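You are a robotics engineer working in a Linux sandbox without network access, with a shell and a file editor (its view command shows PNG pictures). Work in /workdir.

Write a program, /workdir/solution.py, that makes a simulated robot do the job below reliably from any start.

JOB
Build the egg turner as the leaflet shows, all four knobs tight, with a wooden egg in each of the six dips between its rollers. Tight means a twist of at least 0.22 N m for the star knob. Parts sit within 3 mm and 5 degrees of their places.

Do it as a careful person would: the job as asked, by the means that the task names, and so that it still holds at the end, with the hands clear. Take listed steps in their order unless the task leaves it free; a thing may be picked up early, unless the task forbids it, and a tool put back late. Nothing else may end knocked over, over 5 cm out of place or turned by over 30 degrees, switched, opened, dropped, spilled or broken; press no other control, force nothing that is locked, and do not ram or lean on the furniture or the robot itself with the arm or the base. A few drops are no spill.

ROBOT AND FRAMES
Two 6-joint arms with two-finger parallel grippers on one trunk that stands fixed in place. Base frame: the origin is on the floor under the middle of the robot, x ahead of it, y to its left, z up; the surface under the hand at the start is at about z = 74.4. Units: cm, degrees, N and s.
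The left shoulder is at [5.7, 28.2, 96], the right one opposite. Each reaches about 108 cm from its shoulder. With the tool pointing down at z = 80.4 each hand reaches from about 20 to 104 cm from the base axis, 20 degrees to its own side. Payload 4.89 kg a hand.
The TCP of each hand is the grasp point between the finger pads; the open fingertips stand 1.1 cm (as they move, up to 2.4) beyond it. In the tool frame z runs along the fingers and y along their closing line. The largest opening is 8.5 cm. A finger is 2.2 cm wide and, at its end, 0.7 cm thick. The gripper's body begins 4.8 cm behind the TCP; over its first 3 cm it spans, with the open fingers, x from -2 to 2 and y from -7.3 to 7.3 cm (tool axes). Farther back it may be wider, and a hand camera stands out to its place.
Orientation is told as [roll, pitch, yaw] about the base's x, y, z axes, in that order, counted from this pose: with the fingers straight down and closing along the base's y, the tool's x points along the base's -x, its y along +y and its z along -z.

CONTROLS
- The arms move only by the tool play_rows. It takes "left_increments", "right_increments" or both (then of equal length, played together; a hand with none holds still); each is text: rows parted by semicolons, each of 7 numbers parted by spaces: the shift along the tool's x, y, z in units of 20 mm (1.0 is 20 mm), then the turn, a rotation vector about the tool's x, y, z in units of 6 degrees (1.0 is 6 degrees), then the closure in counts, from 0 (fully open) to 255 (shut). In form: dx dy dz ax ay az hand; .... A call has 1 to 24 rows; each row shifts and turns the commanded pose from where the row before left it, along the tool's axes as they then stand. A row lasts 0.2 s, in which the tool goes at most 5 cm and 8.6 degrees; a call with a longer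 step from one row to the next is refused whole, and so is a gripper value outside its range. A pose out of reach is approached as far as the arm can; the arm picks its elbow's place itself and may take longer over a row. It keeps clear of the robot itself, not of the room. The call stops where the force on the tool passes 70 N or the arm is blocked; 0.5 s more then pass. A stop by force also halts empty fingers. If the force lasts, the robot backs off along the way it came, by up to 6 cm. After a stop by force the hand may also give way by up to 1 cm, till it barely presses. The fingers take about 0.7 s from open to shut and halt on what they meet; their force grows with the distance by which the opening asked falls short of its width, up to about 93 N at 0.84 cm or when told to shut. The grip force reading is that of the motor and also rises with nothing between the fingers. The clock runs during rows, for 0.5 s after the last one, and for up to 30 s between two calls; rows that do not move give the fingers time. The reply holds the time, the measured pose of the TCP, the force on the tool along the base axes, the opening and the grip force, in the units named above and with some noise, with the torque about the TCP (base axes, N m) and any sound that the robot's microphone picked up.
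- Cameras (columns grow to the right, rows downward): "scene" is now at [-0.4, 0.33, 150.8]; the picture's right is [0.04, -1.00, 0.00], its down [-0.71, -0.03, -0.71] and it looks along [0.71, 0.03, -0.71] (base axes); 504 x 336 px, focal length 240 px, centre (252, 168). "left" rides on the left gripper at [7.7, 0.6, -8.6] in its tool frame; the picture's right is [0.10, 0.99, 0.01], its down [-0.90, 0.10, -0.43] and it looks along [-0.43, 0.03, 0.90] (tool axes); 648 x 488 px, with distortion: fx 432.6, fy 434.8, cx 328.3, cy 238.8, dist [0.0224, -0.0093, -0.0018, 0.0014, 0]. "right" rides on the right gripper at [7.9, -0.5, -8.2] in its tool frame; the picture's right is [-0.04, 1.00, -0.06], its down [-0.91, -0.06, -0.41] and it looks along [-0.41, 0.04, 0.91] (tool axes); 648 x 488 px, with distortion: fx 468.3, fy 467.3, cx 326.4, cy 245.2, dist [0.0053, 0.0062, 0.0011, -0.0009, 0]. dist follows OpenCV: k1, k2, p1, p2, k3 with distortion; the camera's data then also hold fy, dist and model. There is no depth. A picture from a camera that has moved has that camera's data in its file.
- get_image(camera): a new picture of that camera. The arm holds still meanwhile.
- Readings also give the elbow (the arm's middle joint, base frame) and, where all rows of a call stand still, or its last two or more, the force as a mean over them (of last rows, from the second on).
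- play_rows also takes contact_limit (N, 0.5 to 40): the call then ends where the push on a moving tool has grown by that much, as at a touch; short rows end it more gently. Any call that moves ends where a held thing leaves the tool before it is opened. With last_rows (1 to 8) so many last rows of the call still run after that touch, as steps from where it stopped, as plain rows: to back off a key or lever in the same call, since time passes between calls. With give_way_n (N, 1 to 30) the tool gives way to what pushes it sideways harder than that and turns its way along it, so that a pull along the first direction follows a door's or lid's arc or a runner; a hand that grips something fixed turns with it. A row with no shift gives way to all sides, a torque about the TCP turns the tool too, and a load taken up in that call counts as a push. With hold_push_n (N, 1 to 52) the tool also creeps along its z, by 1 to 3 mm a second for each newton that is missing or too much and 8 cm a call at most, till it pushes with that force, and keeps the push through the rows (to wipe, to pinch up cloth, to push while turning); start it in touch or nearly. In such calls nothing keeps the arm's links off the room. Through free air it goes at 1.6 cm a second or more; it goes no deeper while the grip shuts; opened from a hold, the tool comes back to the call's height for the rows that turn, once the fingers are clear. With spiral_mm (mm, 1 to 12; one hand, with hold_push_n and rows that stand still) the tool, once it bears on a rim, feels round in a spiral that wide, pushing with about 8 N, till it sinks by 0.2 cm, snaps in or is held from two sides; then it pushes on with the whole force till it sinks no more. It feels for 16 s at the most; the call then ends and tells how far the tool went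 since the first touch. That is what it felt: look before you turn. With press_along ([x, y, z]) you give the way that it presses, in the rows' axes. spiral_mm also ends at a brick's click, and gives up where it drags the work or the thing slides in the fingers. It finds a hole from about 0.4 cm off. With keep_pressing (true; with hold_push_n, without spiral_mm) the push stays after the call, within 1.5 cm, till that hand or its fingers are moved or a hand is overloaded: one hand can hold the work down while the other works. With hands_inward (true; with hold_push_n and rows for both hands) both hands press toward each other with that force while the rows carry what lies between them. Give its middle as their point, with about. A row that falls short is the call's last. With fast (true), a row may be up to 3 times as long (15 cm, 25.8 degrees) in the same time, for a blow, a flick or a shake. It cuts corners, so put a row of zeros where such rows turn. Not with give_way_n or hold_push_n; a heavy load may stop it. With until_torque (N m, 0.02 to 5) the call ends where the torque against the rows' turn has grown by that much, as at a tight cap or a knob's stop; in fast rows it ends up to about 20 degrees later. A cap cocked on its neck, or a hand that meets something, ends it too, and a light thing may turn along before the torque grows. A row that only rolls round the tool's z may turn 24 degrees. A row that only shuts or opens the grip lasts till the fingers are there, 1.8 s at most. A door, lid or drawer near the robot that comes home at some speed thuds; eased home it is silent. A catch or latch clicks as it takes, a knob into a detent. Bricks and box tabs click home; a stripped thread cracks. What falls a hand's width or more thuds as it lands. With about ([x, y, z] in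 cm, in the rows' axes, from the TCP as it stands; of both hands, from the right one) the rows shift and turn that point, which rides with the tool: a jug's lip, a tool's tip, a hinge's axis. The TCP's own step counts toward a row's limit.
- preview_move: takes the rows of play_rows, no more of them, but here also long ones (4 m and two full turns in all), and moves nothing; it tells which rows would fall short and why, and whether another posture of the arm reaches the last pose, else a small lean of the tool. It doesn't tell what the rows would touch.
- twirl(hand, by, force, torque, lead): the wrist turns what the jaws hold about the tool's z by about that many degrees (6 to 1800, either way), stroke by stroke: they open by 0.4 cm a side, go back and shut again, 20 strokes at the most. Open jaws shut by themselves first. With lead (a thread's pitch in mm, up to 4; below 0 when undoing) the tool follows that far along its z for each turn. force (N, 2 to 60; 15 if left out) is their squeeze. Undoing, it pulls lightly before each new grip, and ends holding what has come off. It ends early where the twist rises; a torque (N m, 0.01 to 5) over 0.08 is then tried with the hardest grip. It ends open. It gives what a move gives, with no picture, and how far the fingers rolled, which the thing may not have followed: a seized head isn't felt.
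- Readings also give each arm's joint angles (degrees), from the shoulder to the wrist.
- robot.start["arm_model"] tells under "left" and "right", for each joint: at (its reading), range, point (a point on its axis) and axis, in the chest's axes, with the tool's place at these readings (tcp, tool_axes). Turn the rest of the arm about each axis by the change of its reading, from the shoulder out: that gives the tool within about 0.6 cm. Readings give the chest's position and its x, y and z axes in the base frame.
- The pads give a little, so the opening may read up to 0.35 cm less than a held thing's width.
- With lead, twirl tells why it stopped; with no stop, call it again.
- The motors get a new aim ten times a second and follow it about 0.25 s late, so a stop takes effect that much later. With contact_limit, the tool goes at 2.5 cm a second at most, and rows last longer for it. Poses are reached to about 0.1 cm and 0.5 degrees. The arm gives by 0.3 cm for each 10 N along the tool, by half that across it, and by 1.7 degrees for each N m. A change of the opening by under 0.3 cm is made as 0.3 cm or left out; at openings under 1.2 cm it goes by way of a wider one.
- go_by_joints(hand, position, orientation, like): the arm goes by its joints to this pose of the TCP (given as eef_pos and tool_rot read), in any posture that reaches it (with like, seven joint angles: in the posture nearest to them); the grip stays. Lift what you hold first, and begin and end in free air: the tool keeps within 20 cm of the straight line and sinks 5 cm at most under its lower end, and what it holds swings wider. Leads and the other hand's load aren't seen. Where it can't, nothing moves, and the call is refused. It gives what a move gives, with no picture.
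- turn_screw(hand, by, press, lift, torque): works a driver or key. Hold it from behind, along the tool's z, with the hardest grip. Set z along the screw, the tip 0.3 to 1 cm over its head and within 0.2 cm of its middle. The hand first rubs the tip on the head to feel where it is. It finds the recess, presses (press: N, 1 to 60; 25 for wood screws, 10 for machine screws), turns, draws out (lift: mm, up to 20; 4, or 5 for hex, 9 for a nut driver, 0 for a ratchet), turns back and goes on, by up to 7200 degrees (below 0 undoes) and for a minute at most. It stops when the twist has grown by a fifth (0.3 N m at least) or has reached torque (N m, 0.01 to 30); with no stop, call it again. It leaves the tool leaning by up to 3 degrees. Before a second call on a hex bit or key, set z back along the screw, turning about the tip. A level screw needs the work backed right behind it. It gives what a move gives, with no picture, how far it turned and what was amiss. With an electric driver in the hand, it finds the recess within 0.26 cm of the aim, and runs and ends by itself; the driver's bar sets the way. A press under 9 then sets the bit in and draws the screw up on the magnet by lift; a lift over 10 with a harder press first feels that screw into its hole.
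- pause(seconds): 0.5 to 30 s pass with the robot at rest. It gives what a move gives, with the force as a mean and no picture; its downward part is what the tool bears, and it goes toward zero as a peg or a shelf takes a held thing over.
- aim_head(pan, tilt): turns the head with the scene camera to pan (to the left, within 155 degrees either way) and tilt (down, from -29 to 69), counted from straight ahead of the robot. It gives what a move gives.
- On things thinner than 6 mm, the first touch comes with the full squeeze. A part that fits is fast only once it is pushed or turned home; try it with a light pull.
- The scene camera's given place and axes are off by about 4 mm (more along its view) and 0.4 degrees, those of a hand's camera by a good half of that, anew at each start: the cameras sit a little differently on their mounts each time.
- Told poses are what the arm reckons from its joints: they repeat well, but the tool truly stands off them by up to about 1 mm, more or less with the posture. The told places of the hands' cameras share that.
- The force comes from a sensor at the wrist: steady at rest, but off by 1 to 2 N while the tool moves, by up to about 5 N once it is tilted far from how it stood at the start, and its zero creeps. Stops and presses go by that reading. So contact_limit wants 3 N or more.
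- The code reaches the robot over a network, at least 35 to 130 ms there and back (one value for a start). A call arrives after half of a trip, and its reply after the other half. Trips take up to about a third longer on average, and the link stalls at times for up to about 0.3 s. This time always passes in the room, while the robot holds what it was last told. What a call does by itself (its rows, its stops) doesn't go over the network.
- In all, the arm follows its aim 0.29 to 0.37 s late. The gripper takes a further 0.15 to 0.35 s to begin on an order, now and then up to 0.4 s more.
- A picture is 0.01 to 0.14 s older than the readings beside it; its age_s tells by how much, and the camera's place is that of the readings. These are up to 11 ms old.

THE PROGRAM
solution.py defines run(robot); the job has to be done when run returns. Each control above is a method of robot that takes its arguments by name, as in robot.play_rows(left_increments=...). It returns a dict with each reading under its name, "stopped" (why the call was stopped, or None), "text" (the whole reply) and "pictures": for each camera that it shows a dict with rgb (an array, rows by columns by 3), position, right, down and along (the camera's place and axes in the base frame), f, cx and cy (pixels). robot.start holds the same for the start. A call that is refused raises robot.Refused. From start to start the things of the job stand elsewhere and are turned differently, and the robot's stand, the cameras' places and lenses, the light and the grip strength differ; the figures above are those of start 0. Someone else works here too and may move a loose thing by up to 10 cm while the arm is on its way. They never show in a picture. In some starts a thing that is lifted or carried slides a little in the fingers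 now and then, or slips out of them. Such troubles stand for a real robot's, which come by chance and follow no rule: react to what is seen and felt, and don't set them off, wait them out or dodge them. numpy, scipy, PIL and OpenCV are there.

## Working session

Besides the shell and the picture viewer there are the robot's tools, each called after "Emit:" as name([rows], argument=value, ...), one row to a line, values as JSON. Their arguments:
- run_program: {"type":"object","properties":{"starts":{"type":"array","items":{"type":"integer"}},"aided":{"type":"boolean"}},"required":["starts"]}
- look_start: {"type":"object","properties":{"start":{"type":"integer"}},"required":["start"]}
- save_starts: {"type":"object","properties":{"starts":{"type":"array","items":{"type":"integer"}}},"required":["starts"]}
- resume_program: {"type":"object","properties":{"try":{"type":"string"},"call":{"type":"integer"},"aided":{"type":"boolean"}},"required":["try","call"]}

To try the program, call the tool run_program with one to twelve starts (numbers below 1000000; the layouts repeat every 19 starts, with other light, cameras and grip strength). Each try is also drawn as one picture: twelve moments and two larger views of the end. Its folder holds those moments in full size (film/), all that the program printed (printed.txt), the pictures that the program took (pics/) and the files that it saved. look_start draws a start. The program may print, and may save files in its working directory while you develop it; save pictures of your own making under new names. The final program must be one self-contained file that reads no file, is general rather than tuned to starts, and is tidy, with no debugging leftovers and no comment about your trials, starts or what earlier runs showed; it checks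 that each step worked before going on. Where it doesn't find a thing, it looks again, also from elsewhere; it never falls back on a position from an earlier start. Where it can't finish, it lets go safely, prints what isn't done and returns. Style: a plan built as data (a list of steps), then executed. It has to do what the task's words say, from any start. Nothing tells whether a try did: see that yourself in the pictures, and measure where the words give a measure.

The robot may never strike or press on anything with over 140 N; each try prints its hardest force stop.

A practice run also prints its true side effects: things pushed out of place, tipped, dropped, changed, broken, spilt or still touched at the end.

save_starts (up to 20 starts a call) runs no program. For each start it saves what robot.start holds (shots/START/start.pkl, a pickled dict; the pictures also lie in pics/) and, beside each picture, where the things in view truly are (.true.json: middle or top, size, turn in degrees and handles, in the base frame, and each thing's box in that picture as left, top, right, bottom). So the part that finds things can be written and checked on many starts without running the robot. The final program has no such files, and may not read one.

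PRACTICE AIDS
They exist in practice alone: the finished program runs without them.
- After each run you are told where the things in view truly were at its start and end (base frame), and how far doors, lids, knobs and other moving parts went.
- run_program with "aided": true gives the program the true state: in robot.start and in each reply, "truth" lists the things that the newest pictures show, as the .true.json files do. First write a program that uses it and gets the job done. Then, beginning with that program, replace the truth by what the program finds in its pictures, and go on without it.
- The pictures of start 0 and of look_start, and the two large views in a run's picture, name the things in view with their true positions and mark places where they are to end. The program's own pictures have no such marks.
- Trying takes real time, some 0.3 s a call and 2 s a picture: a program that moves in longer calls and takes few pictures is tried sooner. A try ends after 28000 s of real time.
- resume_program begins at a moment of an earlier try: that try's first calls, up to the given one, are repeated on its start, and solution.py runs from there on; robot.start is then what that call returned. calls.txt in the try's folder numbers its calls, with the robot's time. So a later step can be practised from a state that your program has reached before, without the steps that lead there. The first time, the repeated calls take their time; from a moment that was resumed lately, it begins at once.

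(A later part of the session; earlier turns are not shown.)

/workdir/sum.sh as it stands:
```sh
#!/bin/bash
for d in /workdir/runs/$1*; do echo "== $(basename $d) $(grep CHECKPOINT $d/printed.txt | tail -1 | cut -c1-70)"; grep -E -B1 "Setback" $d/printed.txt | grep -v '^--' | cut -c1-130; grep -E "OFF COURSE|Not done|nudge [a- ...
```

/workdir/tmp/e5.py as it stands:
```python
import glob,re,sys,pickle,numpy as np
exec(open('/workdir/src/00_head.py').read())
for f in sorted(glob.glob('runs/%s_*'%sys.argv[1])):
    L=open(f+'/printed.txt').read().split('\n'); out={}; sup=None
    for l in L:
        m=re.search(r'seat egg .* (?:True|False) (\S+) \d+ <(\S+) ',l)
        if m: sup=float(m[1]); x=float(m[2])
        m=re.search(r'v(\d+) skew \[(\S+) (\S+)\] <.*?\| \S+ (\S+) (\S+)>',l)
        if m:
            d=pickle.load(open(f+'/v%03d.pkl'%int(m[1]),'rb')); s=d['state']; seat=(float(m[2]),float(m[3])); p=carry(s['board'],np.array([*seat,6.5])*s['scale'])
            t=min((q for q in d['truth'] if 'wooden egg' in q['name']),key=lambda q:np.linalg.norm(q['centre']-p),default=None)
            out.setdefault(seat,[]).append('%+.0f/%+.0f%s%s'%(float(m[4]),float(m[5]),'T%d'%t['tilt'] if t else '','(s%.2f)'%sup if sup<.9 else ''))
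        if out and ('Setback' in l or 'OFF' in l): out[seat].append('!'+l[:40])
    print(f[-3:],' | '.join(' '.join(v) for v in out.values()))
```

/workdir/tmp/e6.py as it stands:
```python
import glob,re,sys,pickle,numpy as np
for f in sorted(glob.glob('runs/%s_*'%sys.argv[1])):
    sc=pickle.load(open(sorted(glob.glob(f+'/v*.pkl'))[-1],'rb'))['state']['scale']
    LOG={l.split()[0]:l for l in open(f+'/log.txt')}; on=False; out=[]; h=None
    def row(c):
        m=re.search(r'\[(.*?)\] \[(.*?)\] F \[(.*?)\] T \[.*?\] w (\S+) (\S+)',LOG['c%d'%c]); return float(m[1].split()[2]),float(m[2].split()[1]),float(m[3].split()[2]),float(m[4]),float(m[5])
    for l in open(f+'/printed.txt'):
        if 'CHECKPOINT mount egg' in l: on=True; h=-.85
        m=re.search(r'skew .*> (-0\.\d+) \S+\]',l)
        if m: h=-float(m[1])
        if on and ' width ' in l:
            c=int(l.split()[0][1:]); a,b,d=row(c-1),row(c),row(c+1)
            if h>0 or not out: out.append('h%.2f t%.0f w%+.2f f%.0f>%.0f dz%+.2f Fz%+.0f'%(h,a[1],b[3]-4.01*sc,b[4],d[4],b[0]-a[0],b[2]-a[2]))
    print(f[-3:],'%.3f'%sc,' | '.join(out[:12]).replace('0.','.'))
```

Emit:
run_program(starts=[190,205,186,210,212,224], aided=true)

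```text
start 190: the program ran to its end; ended at 972 s after 607 calls; force stops 0; side effects: none; picture: runs/045_start190/film.png
truly, at the start (base frame, cm): turner base board middle [85.4, 1.0, 78.0], turned -97.0 degrees; notched rail middle [83.2, 50.5, 76.1], turned -17.0 degrees; blue keeper strip middle [89.8, 33.1, 74.9], turned 1.0 degrees; notched rail middle [77.3, 38.6, 76.1], turned 16.0 degrees; blue keeper strip middle [83.9, 26.0, 74.9], turned -6.0 degrees; red push bar middle [85.2, 21.0, 76.0], turned -10.0 degrees; beech roller middle [80.7, -21.3, 77.1], turned -73.0 degrees; beech roller middle [82.6, -27.3, 77.1], turned -73.0 degrees; beech roller middle [84.4, -33.2, 77.1], turned -73.0 degrees; beech roller middle [86.2, -39.2, 77.1], turned -73.0 degrees; white wooden egg middle [64.5, 15.0, 76.9], turned 110.0 degrees; white wooden egg middle [64.4, 9.1, 76.9], turned 89.0 degrees; white wooden egg middle [64.3, 3.1, 76.9], turned -66.0 degrees; white wooden egg middle [64.1, -3.0, 76.9], turned -96.0 degrees; white wooden egg middle [64.0, -9.0, 76.9], turned 109.0 degrees; white wooden egg middle [63.8, -15.0, 76.9], turned -88.0 degrees
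truly, at the end (base frame, cm): turner base board middle [81.4, 1.6, 78.0], turned -97.0 degrees; notched rail middle [88.0, 0.8, 77.9], turned -97.0 degrees; blue keeper strip middle [89.8, 33.1, 74.9], turned 1.0 degrees; notched rail middle [72.0, 2.7, 77.9], turned -97.0 degrees; blue keeper strip middle [83.9, 26.0, 74.9], turned -6.0 degrees; red push bar middle [85.2, 21.0, 76.0], turned -10.0 degrees; beech roller middle [80.2, -7.4, 79.0], turned -97.0 degrees; beech roller middle [80.9, -1.4, 79.0], turned -97.0 degrees; beech roller middle [82.2, 10.6, 79.0], turned -97.0 degrees; beech roller middle [81.6, 4.7, 79.0], turned -97.0 degrees; white wooden egg middle [77.8, 8.1, 80.7], turned -98.0 degrees; white wooden egg middle [83.1, -4.7, 80.7], turned -97.0 degrees; white wooden egg middle [83.7, 1.4, 80.6], turned -97.0 degrees; white wooden egg middle [77.2, 2.1, 80.7], turned -98.0 degrees; white wooden egg middle [76.4, -3.9, 80.6], turned -97.0 degrees; white wooden egg middle [84.3, 7.4, 80.7], turned -98.0 degrees

start 205: the program ran to its end; ended at 995 s after 637 calls; force stops 0; side effects: none; picture: runs/045_start205/film.png
truly, at the start (base frame, cm): turner base board middle [94.1, 5.1, 77.4], turned -85.0 degrees; notched rail middle [93.1, 48.2, 75.6], turned -16.0 degrees; blue keeper strip middle [79.4, 41.6, 74.3], turned -13.0 degrees; notched rail middle [82.8, 58.3, 75.6], turned 175.0 degrees; blue keeper strip middle [89.4, 33.2, 74.3], turned -9.0 degrees; red push bar middle [90.4, 24.5, 75.4], turned 1.0 degrees; beech roller middle [93.6, -20.2, 76.5], turned -86.0 degrees; beech roller middle [94.0, -26.4, 76.5], turned -86.0 degrees; beech roller middle [94.4, -32.5, 76.5], turned -86.0 degrees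; beech roller middle [94.8, -38.7, 76.5], turned -86.0 degrees; white wooden egg middle [70.7, 24.2, 76.3], turned 120.0 degrees; white wooden egg middle [71.9, 18.4, 76.3], turned 96.0 degrees; white wooden egg middle [73.2, 12.5, 76.3], turned 82.0 degrees; white wooden egg middle [74.5, 6.7, 76.3], turned 102.0 degrees; white wooden egg middle [75.8, 0.9, 76.3], turned 82.0 degrees; white wooden egg middle [71.9, -27.0, 75.7], turned -30.0 degrees
truly, at the end (base frame, cm): turner base board middle [91.5, 5.2, 77.4], turned -84.0 degrees; notched rail middle [98.1, 5.8, 77.3], turned -85.0 degrees; blue keeper strip middle [79.4, 41.6, 74.3], turned -13.0 degrees; notched rail middle [82.1, 4.2, 77.3], turned 96.0 degrees; blue keeper strip middle [89.4, 33.2, 74.3], turned -9.0 degrees; red push bar middle [90.4, 24.5, 75.4], turned 1.0 degrees; beech roller middle [92.3, -3.8, 78.3], turned -84.0 degrees; beech roller middle [91.6, 2.2, 78.3], turned -84.0 degrees; beech roller middle [91.1, 8.2, 78.3], turned -84.0 degrees; beech roller middle [90.4, 14.1, 78.3], turned -84.0 degrees; white wooden egg middle [93.1, 11.4, 80.0], turned -86.0 degrees; white wooden egg middle [86.6, 10.7, 80.0], turned -86.0 degrees; white wooden egg middle [87.8, -1.3, 80.0], turned -85.0 degrees; white wooden egg middle [87.2, 4.7, 80.0], turned -82.0 degrees; white wooden egg middle [94.4, -0.6, 80.0], turned -83.0 degrees; white wooden egg middle [93.8, 5.4, 80.1], turned -83.0 degrees

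start 186: the program ran to its end; ended at 973 s after 608 calls; force stops 0; side effects: none; picture: runs/045_start186/film.png
truly, at the start (base frame, cm): turner base board middle [94.1, 5.1, 77.4], turned -85.0 degrees; notched rail middle [93.1, 48.2, 75.6], turned -16.0 degrees; blue keeper strip middle [79.4, 41.6, 74.3], turned -13.0 degrees; notched rail middle [82.8, 58.3, 75.6], turned 175.0 degrees; blue keeper strip middle [89.4, 33.2, 74.3], turned -9.0 degrees; red push bar middle [90.4, 24.5, 75.4], turned 1.0 degrees; beech roller middle [93.6, -20.2, 76.5], turned -86.0 degrees; beech roller middle [94.0, -26.4, 76.5], turned -86.0 degrees; beech roller middle [94.4, -32.5, 76.5], turned -86.0 degrees; beech roller middle [94.8, -38.7, 76.5], turned -86.0 degrees; white wooden egg middle [70.7, 24.2, 76.3], turned 120.0 degrees; white wooden egg middle [71.9, 18.4, 76.3], turned 96.0 degrees; white wooden egg middle [73.2, 12.5, 76.3], turned 82.0 degrees; white wooden egg middle [74.5, 6.7, 76.3], turned 102.0 degrees; white wooden egg middle [75.8, 0.9, 76.3], turned 82.0 degrees; white wooden egg middle [71.9, -27.0, 75.7], turned -30.0 degrees
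truly, at the end (base frame, cm): turner base board middle [91.1, 4.8, 77.4], turned -85.0 degrees; notched rail middle [97.8, 5.3, 77.3], turned -85.0 degrees; blue keeper strip middle [79.4, 41.6, 74.3], turned -13.0 degrees; notched rail middle [81.7, 4.1, 77.3], turned 95.0 degrees; blue keeper strip middle [89.4, 33.2, 74.3], turned -9.0 degrees; red push bar middle [90.4, 24.5, 75.4], turned 1.0 degrees; beech roller middle [91.6, -4.2, 78.3], turned -86.0 degrees; beech roller middle [91.2, 1.8, 78.3], turned -85.0 degrees; beech roller middle [90.7, 7.8, 78.3], turned -85.0 degrees; beech roller middle [90.3, 13.8, 78.3], turned -86.0 degrees; white wooden egg middle [92.9, 11.0, 80.0], turned -85.0 degrees; white wooden egg middle [86.4, 10.5, 80.0], turned -87.0 degrees; white wooden egg middle [87.5, -1.5, 80.0], turned -84.0 degrees; white wooden egg middle [86.8, 4.5, 80.1], turned -87.0 degrees; white wooden egg middle [93.9, -1.0, 80.0], turned -84.0 degrees; white wooden egg middle [93.5, 5.0, 80.1], turned -85.0 degrees

start 210: the program ran to its end; ended at 791 s after 496 calls; force stops 0; side effects: none; picture: runs/045_start210/film.png
truly, at the start (base frame, cm): turner base board middle [87.7, 3.0, 77.5], turned -97.0 degrees; notched rail middle [85.4, 61.1, 75.7], turned 9.0 degrees; blue keeper strip middle [88.9, 38.1, 74.5], turned -17.0 degrees; notched rail middle [80.5, 51.0, 75.7], turned 20.0 degrees; blue keeper strip middle [85.4, 32.0, 74.5], turned -21.0 degrees; red push bar middle [82.1, 25.6, 75.5], turned -16.0 degrees; beech roller middle [85.5, -18.2, 76.6], turned -96.0 degrees; beech roller middle [84.9, -24.2, 76.6], turned -96.0 degrees; beech roller middle [84.2, -30.2, 76.6], turned -96.0 degrees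; beech roller middle [83.6, -36.2, 76.6], turned -96.0 degrees; white wooden egg middle [67.6, 21.5, 76.4], turned 87.0 degrees; white wooden egg middle [67.2, 15.7, 76.4], turned 63.0 degrees; white wooden egg middle [66.9, 9.8, 76.4], turned 87.0 degrees; white wooden egg middle [66.6, 3.9, 76.4], turned -93.0 degrees; white wooden egg middle [66.2, -1.9, 76.4], turned 67.0 degrees; white wooden egg middle [65.9, -7.8, 76.4], turned -70.0 degrees
truly, at the end (base frame, cm): turner base board middle [83.8, 3.6, 77.5], turned -97.0 degrees; notched rail middle [90.3, 2.8, 77.4], turned -97.0 degrees; blue keeper strip middle [88.9, 38.1, 74.5], turned -17.0 degrees; notched rail middle [74.6, 4.7, 77.4], turned -97.0 degrees; blue keeper strip middle [85.4, 32.0, 74.5], turned -21.0 degrees; red push bar middle [82.1, 25.6, 75.5], turned -16.0 degrees; beech roller middle [82.6, -5.1, 78.4], turned -96.0 degrees; beech roller middle [83.2, 0.7, 78.4], turned -97.0 degrees; beech roller middle [84.0, 6.6, 78.4], turned -97.0 degrees; beech roller middle [84.7, 12.4, 78.4], turned -97.0 degrees; white wooden egg middle [80.3, 10.0, 80.1], turned -96.0 degrees; white wooden egg middle [79.0, -1.8, 80.1], turned -97.0 degrees; white wooden egg middle [79.6, 4.1, 80.1], turned -96.0 degrees; white wooden egg middle [85.4, 3.4, 80.0], turned 83.0 degrees; white wooden egg middle [85.3, -2.5, 80.2], turned -96.0 degrees; white wooden egg middle [86.8, 9.2, 80.1], turned -96.0 degrees

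start 212: the program ran to its end; ended at 961 s after 600 calls; force stops 0; side effects: none; picture: runs/045_start212/film.png
truly, at the start (base frame, cm): turner base board middle [85.2, 6.9, 77.6], turned 97.0 degrees; notched rail middle [90.6, 48.6, 75.5], turned 174.0 degrees; blue keeper strip middle [84.1, 40.4, 74.2], turned 6.0 degrees; notched rail middle [83.8, 58.9, 75.5], turned 179.0 degrees; blue keeper strip middle [80.1, 35.8, 74.2], turned 7.0 degrees; red push bar middle [85.0, 27.3, 75.3], turned 5.0 degrees; beech roller middle [89.1, -17.9, 76.6], turned -102.0 degrees; beech roller middle [87.7, -24.7, 76.6], turned -102.0 degrees; beech roller middle [86.3, -31.4, 76.6], turned -102.0 degrees; beech roller middle [84.9, -38.2, 76.6], turned -102.0 degrees; white wooden egg middle [65.5, 26.2, 76.3], turned -64.0 degrees; white wooden egg middle [65.8, 19.4, 76.3], turned 86.0 degrees; white wooden egg middle [66.1, 12.7, 76.3], turned -96.0 degrees; white wooden egg middle [66.3, 6.1, 76.3], turned 107.0 degrees; white wooden egg middle [66.6, -0.6, 76.3], turned -84.0 degrees; white wooden egg middle [66.2, -7.4, 76.3], turned 112.0 degrees
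truly, at the end (base frame, cm): turner base board middle [84.4, 6.9, 77.6], turned 98.0 degrees; notched rail middle [76.9, 6.0, 77.5], turned 98.0 degrees; blue keeper strip middle [84.1, 40.4, 74.2], turned 6.0 degrees; notched rail middle [94.8, 8.4, 77.5], turned 98.0 degrees; blue keeper strip middle [80.1, 35.8, 74.2], turned 7.0 degrees; red push bar middle [85.0, 27.3, 75.3], turned 5.0 degrees; beech roller middle [86.0, -3.0, 78.6], turned 98.0 degrees; beech roller middle [85.1, 3.7, 78.6], turned 98.0 degrees; beech roller middle [84.2, 10.4, 78.6], turned 98.0 degrees; beech roller middle [83.2, 17.0, 78.6], turned 98.0 degrees; white wooden egg middle [81.0, 13.4, 80.6], turned 96.0 degrees; white wooden egg middle [89.2, 7.6, 80.5], turned 98.0 degrees; white wooden egg middle [81.9, 6.7, 80.5], turned 98.0 degrees; white wooden egg middle [88.3, 14.3, 80.6], turned 97.0 degrees; white wooden egg middle [82.7, -0.1, 80.6], turned 97.0 degrees; white wooden egg middle [90.1, 0.9, 80.6], turned 97.0 degrees

start 224: the program ran to its end; ended at 1034 s after 642 calls; force stops 0; side effects: none; picture: runs/045_start224/film.png
truly, at the start (base frame, cm): turner base board middle [94.1, 5.1, 77.4], turned -85.0 degrees; notched rail middle [93.1, 48.2, 75.6], turned -16.0 degrees; blue keeper strip middle [79.4, 41.6, 74.3], turned -13.0 degrees; notched rail middle [82.8, 58.3, 75.6], turned 175.0 degrees; blue keeper strip middle [89.4, 33.2, 74.3], turned -9.0 degrees; red push bar middle [90.4, 24.5, 75.4], turned 1.0 degrees; beech roller middle [93.6, -20.2, 76.5], turned -86.0 degrees; beech roller middle [94.0, -26.4, 76.5], turned -86.0 degrees; beech roller middle [94.4, -32.5, 76.5], turned -86.0 degrees; beech roller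 middle [94.8, -38.7, 76.5], turned -86.0 degrees; white wooden egg middle [70.7, 24.2, 76.3], turned 120.0 degrees; white wooden egg middle [71.9, 18.4, 76.3], turned 96.0 degrees; white wooden egg middle [73.2, 12.5, 76.3], turned 82.0 degrees; white wooden egg middle [74.5, 6.7, 76.3], turned 102.0 degrees; white wooden egg middle [75.8, 0.9, 76.3], turned 82.0 degrees; white wooden egg middle [71.9, -27.0, 75.7], turned -30.0 degrees
truly, at the end (base frame, cm): turner base board middle [91.5, 4.9, 77.4], turned -85.0 degrees; notched rail middle [98.1, 5.4, 77.3], turned -85.0 degrees; blue keeper strip middle [79.4, 41.6, 74.3], turned -13.0 degrees; notched rail middle [82.1, 4.2, 77.3], turned 95.0 degrees; blue keeper strip middle [89.4, 33.2, 74.3], turned -9.0 degrees; red push bar middle [90.4, 24.5, 75.4], turned 1.0 degrees; beech roller middle [92.0, -4.1, 78.3], turned -85.0 degrees; beech roller middle [91.5, 1.9, 78.3], turned -85.0 degrees; beech roller middle [91.2, 7.9, 78.3], turned -85.0 degrees; beech roller middle [90.5, 13.9, 78.3], turned -85.0 degrees; white wooden egg middle [93.8, 5.1, 80.0], turned -83.0 degrees; white wooden egg middle [86.7, 10.6, 80.1], turned -88.0 degrees; white wooden egg middle [87.7, -1.4, 80.0], turned -84.0 degrees; white wooden egg middle [87.2, 4.6, 80.0], turned -87.0 degrees; white wooden egg middle [94.2, -0.9, 80.0], turned -85.0 degrees; white wooden egg middle [93.3, 11.1, 80.0], turned -89.0 degrees
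```

```bash
cd /workdir && python3 tmp/e5.py 045; python3 tmp/e6.py 045; ./sum.sh 045
```

```text
186 +10/+3T10 +0/+0T3 | -1/-3T32 | -6/+0T6 -2/+0T3 | +0/-1T27 | -10/+2T11 -4/+1T5 -2/+1T2 | -2/+2T24
190 -19/+3T21 +2/-1T9 | -2/-2T4 | -4/-0T6 +2/+0T11 | -3/-1T5 | -6/-1T6 -1/+0T3 | -4/+0T4 +0/-0T2
205 -5/-2T4 +1/+0T1 | -1/-1T2 | -5/+3T3 -0/+1T7 | +4/+1T4 +3/+0T5 | -5/-1T3 +0/+1T2 | +1/-1T2
210 -3/-0T3 | -0/-0T5 | +8/+1T10 +0/-1T3 | -3/+0T3 | -2/+0T13 | -2/-1T3
212 -0/-1T5 | -6/+0T7 +0/-0T2 | -1/+1T3 | -5/+1T6 -2/-0T2 | +10/-0T9 -0/+0T1 | -2/-0T3
224 -2/-4T28 +4/-1T30 -1/-0T30 | +9/-3T9 +1/-0T5 | -8/+3T9 +1/+1T2 | +5/-1T26 +2/-0T27 | -6/-0T4 -1/+0T2 | +1/+1T2
186 0.966 h-.85 t-11 w-.15 f27>27 dz+.01 Fz-0 | h.08 t-8 w-.15 f19>18 dz-.01 Fz-0 | h.08 t-17 w-.15 f20>20 dz-.02 Fz+0 | h.08 t-28 w-.15 f20>20 dz-.02 Fz+0 | h.08 t-22 w-.15 f20>20 dz+.00 Fz+0
190 0.972 h-.85 t-0 w-.16 f22>22 dz+.01 Fz+0 | h.08 t-24 w-.23 f18>18 dz+.00 Fz-0 | h.08 t-10 w-.27 f18>15 dz+.05 Fz+1 | h.08 t-11 w-.16 f19>18 dz+.00 Fz+0 | h.08 t-10 w-.16 f15>16 dz-.01 Fz+0
205 0.964 h-.85 t-24 w-.14 f34>35 dz+.00 Fz+0 | h.08 t-11 w-.14 f26>26 dz+.00 Fz+0 | h.08 t-16 w-.35 f87>1 dz+.13 Fz+2 | h.08 t-8 w-.14 f26>24 dz+.02 Fz+0 | h.08 t-22 w-.14 f24>24 dz-.01 Fz-0
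210 0.947 h-.85 t-3 w-.17 f24>24 dz+.00 Fz+0 | h.08 t-14 w-.17 f24>24 dz+.00 Fz+0
212 1.082 h-.85 t7 w-.20 f20>20 dz+.01 Fz+0 | h.08 t-6 w-.12 f20>20 dz+.01 Fz+0 | h.08 t-7 w-.20 f20>21 dz-.01 Fz+0 | h.08 t-22 w-.20 f20>19 dz-.02 Fz-0
224 0.965 h-.85 t-6 w-.07 f32>32 dz+.03 Fz+0 | h.08 t-8 w-.14 f18>18 dz-.01 Fz+0 | h.08 t-7 w-.14 f23>23 dz+.02 Fz+0 | h.08 t-3 w-.14 f22>23 dz-.01 Fz-0 | h.08 t-20 w-.14 f24>24 dz-.01 Fz-0 | h.08 t-7 w-.14 f23>23 dz+.00 Fz+0 | h.08 t-24 w-.14 f20>20 dz-.01 Fz-0
== 045_start186 c607 v131 == CHECKPOINT stand_down  clock 969.10 09:29
c189 v39 REPLY play_rows stopped in row 4 (right hand): the held thing left the tool; the commanded pose is now the measured one [
Setback: the roller slipped out of the fingers.
The egg turner is built and loaded.
== 045_start190 c606 v131 == CHECKPOINT stand_down  clock 968.10 09:29
c160 v33 REPLY play_rows stopped in row 1 (right hand): the held thing left the tool; the commanded pose is now the measured one [
Setback: the roller slipped out of the fingers.
The egg turner is built and loaded.
== 045_start205 c636 v137 == CHECKPOINT stand_down  clock 991.00 09:30
c98 v21 REPLY play_rows stopped in row 8 (left hand): the held thing left the tool; the commanded pose is now the measured one []
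Setback: the rail slipped out of the fingers.
c250 v56 nudge roller [-3.10 -1.40 4.70 90] [0.15 0.04 -0.00] left 0.76
The egg turner is built and loaded.
== 045_start210 c495 v106 == CHECKPOINT stand_down  clock 787.20 09:27
The egg turner is built and loaded.
== 045_start212 c599 v124 == CHECKPOINT stand_down  clock 956.50 09:29
c148 v31 nudge roller [9.30 -1.40 4.70 90] [-0.28 -0.09 -0.00] left 0.07
c227 v46 nudge roller [-3.10 -1.40 4.70 90] [-0.16 0.01 -0.00] left 0.30
c275 v55 nudge roller [3.10 -1.40 4.70 90] [-0.15 -0.08 -0.01] left 0.23
c291 v58 nudge roller [-9.30 -1.40 4.70 90] [-0.19 0.02 -0.01] right 0.40
The egg turner is built and loaded.
== 045_start224 c641 v137 == CHECKPOINT stand_down  clock 1029.50 09:30
c99 v21 REPLY play_rows stopped in row 4 (left hand): the held thing left the tool; the commanded pose is now the measured one []
Setback: the rail slipped out of the fingers.
The egg turner is built and loaded.
```

```bash
cd /workdir && cp -r src tmp/src_v11 && ./fin.py && wc -l solution.py && grep -n "PLAN\[" solution.py; grep -n -i -E "truth|pickle|open\(|debug|checkpoint|start [0-9]|trial|earlier run" solution.py; tail -90 solution.py
```

```text
unused self in grasp
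unused self in let_go
unused self in check_hold
unused self in lower
unused self in start_thread
unused self in idle_torques
unused self in turn_knob
1942 lines
1942 solution.py
    seats: list               # x, y, z and yaw in the board's frame
    order: tuple              # the seats are filled in this direction (x and y of the base frame)
    squeeze: float            # by how much the opening asked falls short of the part's width
    grips: list
    turns: list = ()          # the turns at which the part fits its seat, each with how much it is disliked
    hover: float = 0.0        # the height over the seat at which the part is still free
    rescues: list = ()        # more grips, for a part that lies on another face
    shifts: str = ""          # the kind of seated part that this step may shift
    leeway: float = np.inf    # how far off its place, lengthwise, the part may be left
    slant: int = 1            # how far from level the part may be as it comes down
    sweep: tuple = (0,)       # the angles through which the part is turned as it is seated
    lower: callable = Job.lower
    finish: callable = None


def side_grips(costs, z, width, depth, floor, drop=0.0, roll=0):
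    """Grips across a long part, best with the camera over its nearer end."""
    return [Grip(shift(end * x, 0, z) @ turn(roll=roll) @ turn(yaw=yaw), width, depth, floor,
                 cost + (1.5 if (end < 0) != (yaw == 0) else 0), drop)
            for x, cost in costs.items() for end in (-1, 1) for yaw in (0, 180)]


def round_grips(places, rolls, width, depth, floor, drop=0.0):
    """Grips across a round part, best from straight above."""
    return [Grip(shift(x) @ turn(roll=roll) @ turn(yaw=yaw), width, depth, floor, abs(roll) / 30, drop)
            for x in places for roll in rolls for yaw in (0, 180)]


def fingertip_grips(costs):
    """Grips on an egg in its dip, where the rollers keep the fingertips from passing its belly."""
    return [Grip(shift(BELLY) @ turn(0, pitch, yaw) @ shift(x), 3.88, -height, 0.0, cost, leans=(0,))
            for height, cost in costs.items() for x in (-0.65, -0.3, 0, 0.3, 0.65)
            for pitch in range(-36, 37, 6) for yaw in (0, 180)]


BOTH_WAYS = [(turn(), 0.0), (turn(yaw=180), 0.0)]
ROWS = (PLAIN_ROW, POST_ROW)
ROLLS = (0, -16, 16, -8, 8)
DIPS = [(x, ROLLER_ROW + y - BELLY, AXLE_HEIGHT + 1.82, 90) for x in (-6.2, 0, 6.2) for y in (-3.35, 3.45)]

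PLAN = [
    Step("two rails over the studs, notches up", "rail",
         seats=[(0, y, BOARD_TOP, 0) for y in ROWS], order=(1, 0), turns=BOTH_WAYS, hover=6.3, squeeze=1.0,
         grips=side_grips({7.6: 0, 11.4: 0.5, 5.2: 0.7, 1.0: 2}, 2.6, 1.8, 1.0, 1.3),
         rescues=[*side_grips({6.2: 0, 12: 1, 0.1: 0}, 1.8, 3.6, 0.6, 0.65, roll=90),
                  *side_grips({6.2: 0, 12: 1, 0.1: 0}, 1.8, 3.6, 0.6, 0.65, roll=-90),
                  *side_grips({6.2: 0, 12: 1, 0.1: 0}, 1.0, 1.8, 1.0, 1.3, roll=180)]),
    Step("four rollers in the notches, wheels by the posts", "roller",
         seats=[(x, ROLLER_ROW, AXLE_HEIGHT, 90) for x in NOTCHES], order=(0, -1),
         turns=[(turn(roll=roll), 0.0) for roll in ROLLS], hover=3.2, squeeze=0.8,
         grips=round_grips((-WAIST, WAIST), ROLLS, 3.63, 0.9, 1.4), leeway=0.15, slant=15),
    Step("two keeper strips over the studs", "strip",
         seats=[(0, y, RAIL_TOP, 0) for y in ROWS], order=(1, 0), turns=BOTH_WAYS, hover=2.7, squeeze=1.0,
         grips=[*side_grips({6.2: 0, 0.1: 2}, 0.55, 1.8, 0.35, 0.35, drop=0.6),
                *side_grips({13.0: 0.5}, 0.55, 1.8, 0.35, 0.35)],
         rescues=side_grips({6.2: 0, 12: 1, 0.1: 0}, 0.55, 1.1, 0.6, 0.65, roll=90), shifts="roller"),
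    Step("four star knobs, tight", "knob",
         seats=[(x, y, STRIP_TOP, 0) for x in (-STUD_X, STUD_X) for y in ROWS], order=(-1, -2),
         turns=[(turn(yaw=yaw), 0.0) for yaw in range(0, 360, 30)], hover=1.8, squeeze=1.0,
         grips=[Grip(shift(z=1.8) @ turn(yaw=yaw), 3.0 if yaw % 60 else 2.65, 0.65, 1.1, yaw % 60 / 15)
                for yaw in range(0, 360, 30)],
         rescues=[*(Grip(shift(z=-0.2) @ turn(0, 90, yaw), 1.8, 0.8, 1.0, leans=(0,)) for yaw in range(0, 360, 30)),
                  *(Grip(shift(z=0.35) @ turn(180, 0, yaw), 1.8, 0.6, 0.7) for yaw in range(30, 360, 60))],
         shifts="roller", sweep=(0, 30, 60), lower=Job.start_thread, finish=Job.tighten),
    Step("the push bar in the posts, handle up", "bar",
         seats=[(0, BAR_ROW, 6.2, 0)], order=(1, 0), turns=BOTH_WAYS, hover=2.1, squeeze=0.8,
         grips=[*side_grips({3.2: 0, 10.2: 0.8}, 0.6, 1.2, 0.45, 0.45),
                *(Grip(shift(z=2.3) @ turn(yaw=yaw), 1.62, 0.75, 1.0, 1.0) for yaw in (90, -90))],
         rescues=[grip for roll in (90, -90, 180)
                  for grip in side_grips({4.5: 0, 10.2: 1}, 0.6, 1.2, 0.6, 0.8, roll=roll)],
         shifts="roller", leeway=0.17, slant=8),
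    Step("an egg in each dip", "egg",
         seats=DIPS, order=(-4, -1), hover=2.4, squeeze=0.5, shifts="bar",
         turns=[(egg_turn(roll, 0, yaw), yaw / 90) for roll in ROLLS[:3] for yaw in (0, 180)],
         grips=[*round_grips((BELLY,), ROLLS[:3], 3.96, 0.85, 1.0, drop=0.93),
                *(Grip(turn(yaw=yaw), 5.28, 0.85, 1.0, 3.0, drop=0.38) for yaw in (90, -90))]),
    Step("the eggs straight along the rollers", "egg",
         seats=DIPS, order=(-1, -4), squeeze=0.35, grips=fingertip_grips({0.08: 0, 0.18: 2.0}),
         finish=Job.straighten),
]


def run(robot):
    job = Job(robot)
    try:
        job.carry_out(PLAN)
    finally:
        job.stand_down()
    undone = PLAN if job.bench.bare is None else dict.fromkeys(step for _, step, _ in job.tasks(PLAN))
    print("\n".join(f"Not done: {step.text}." for step in undone) or "The egg turner is built and loaded.")
```

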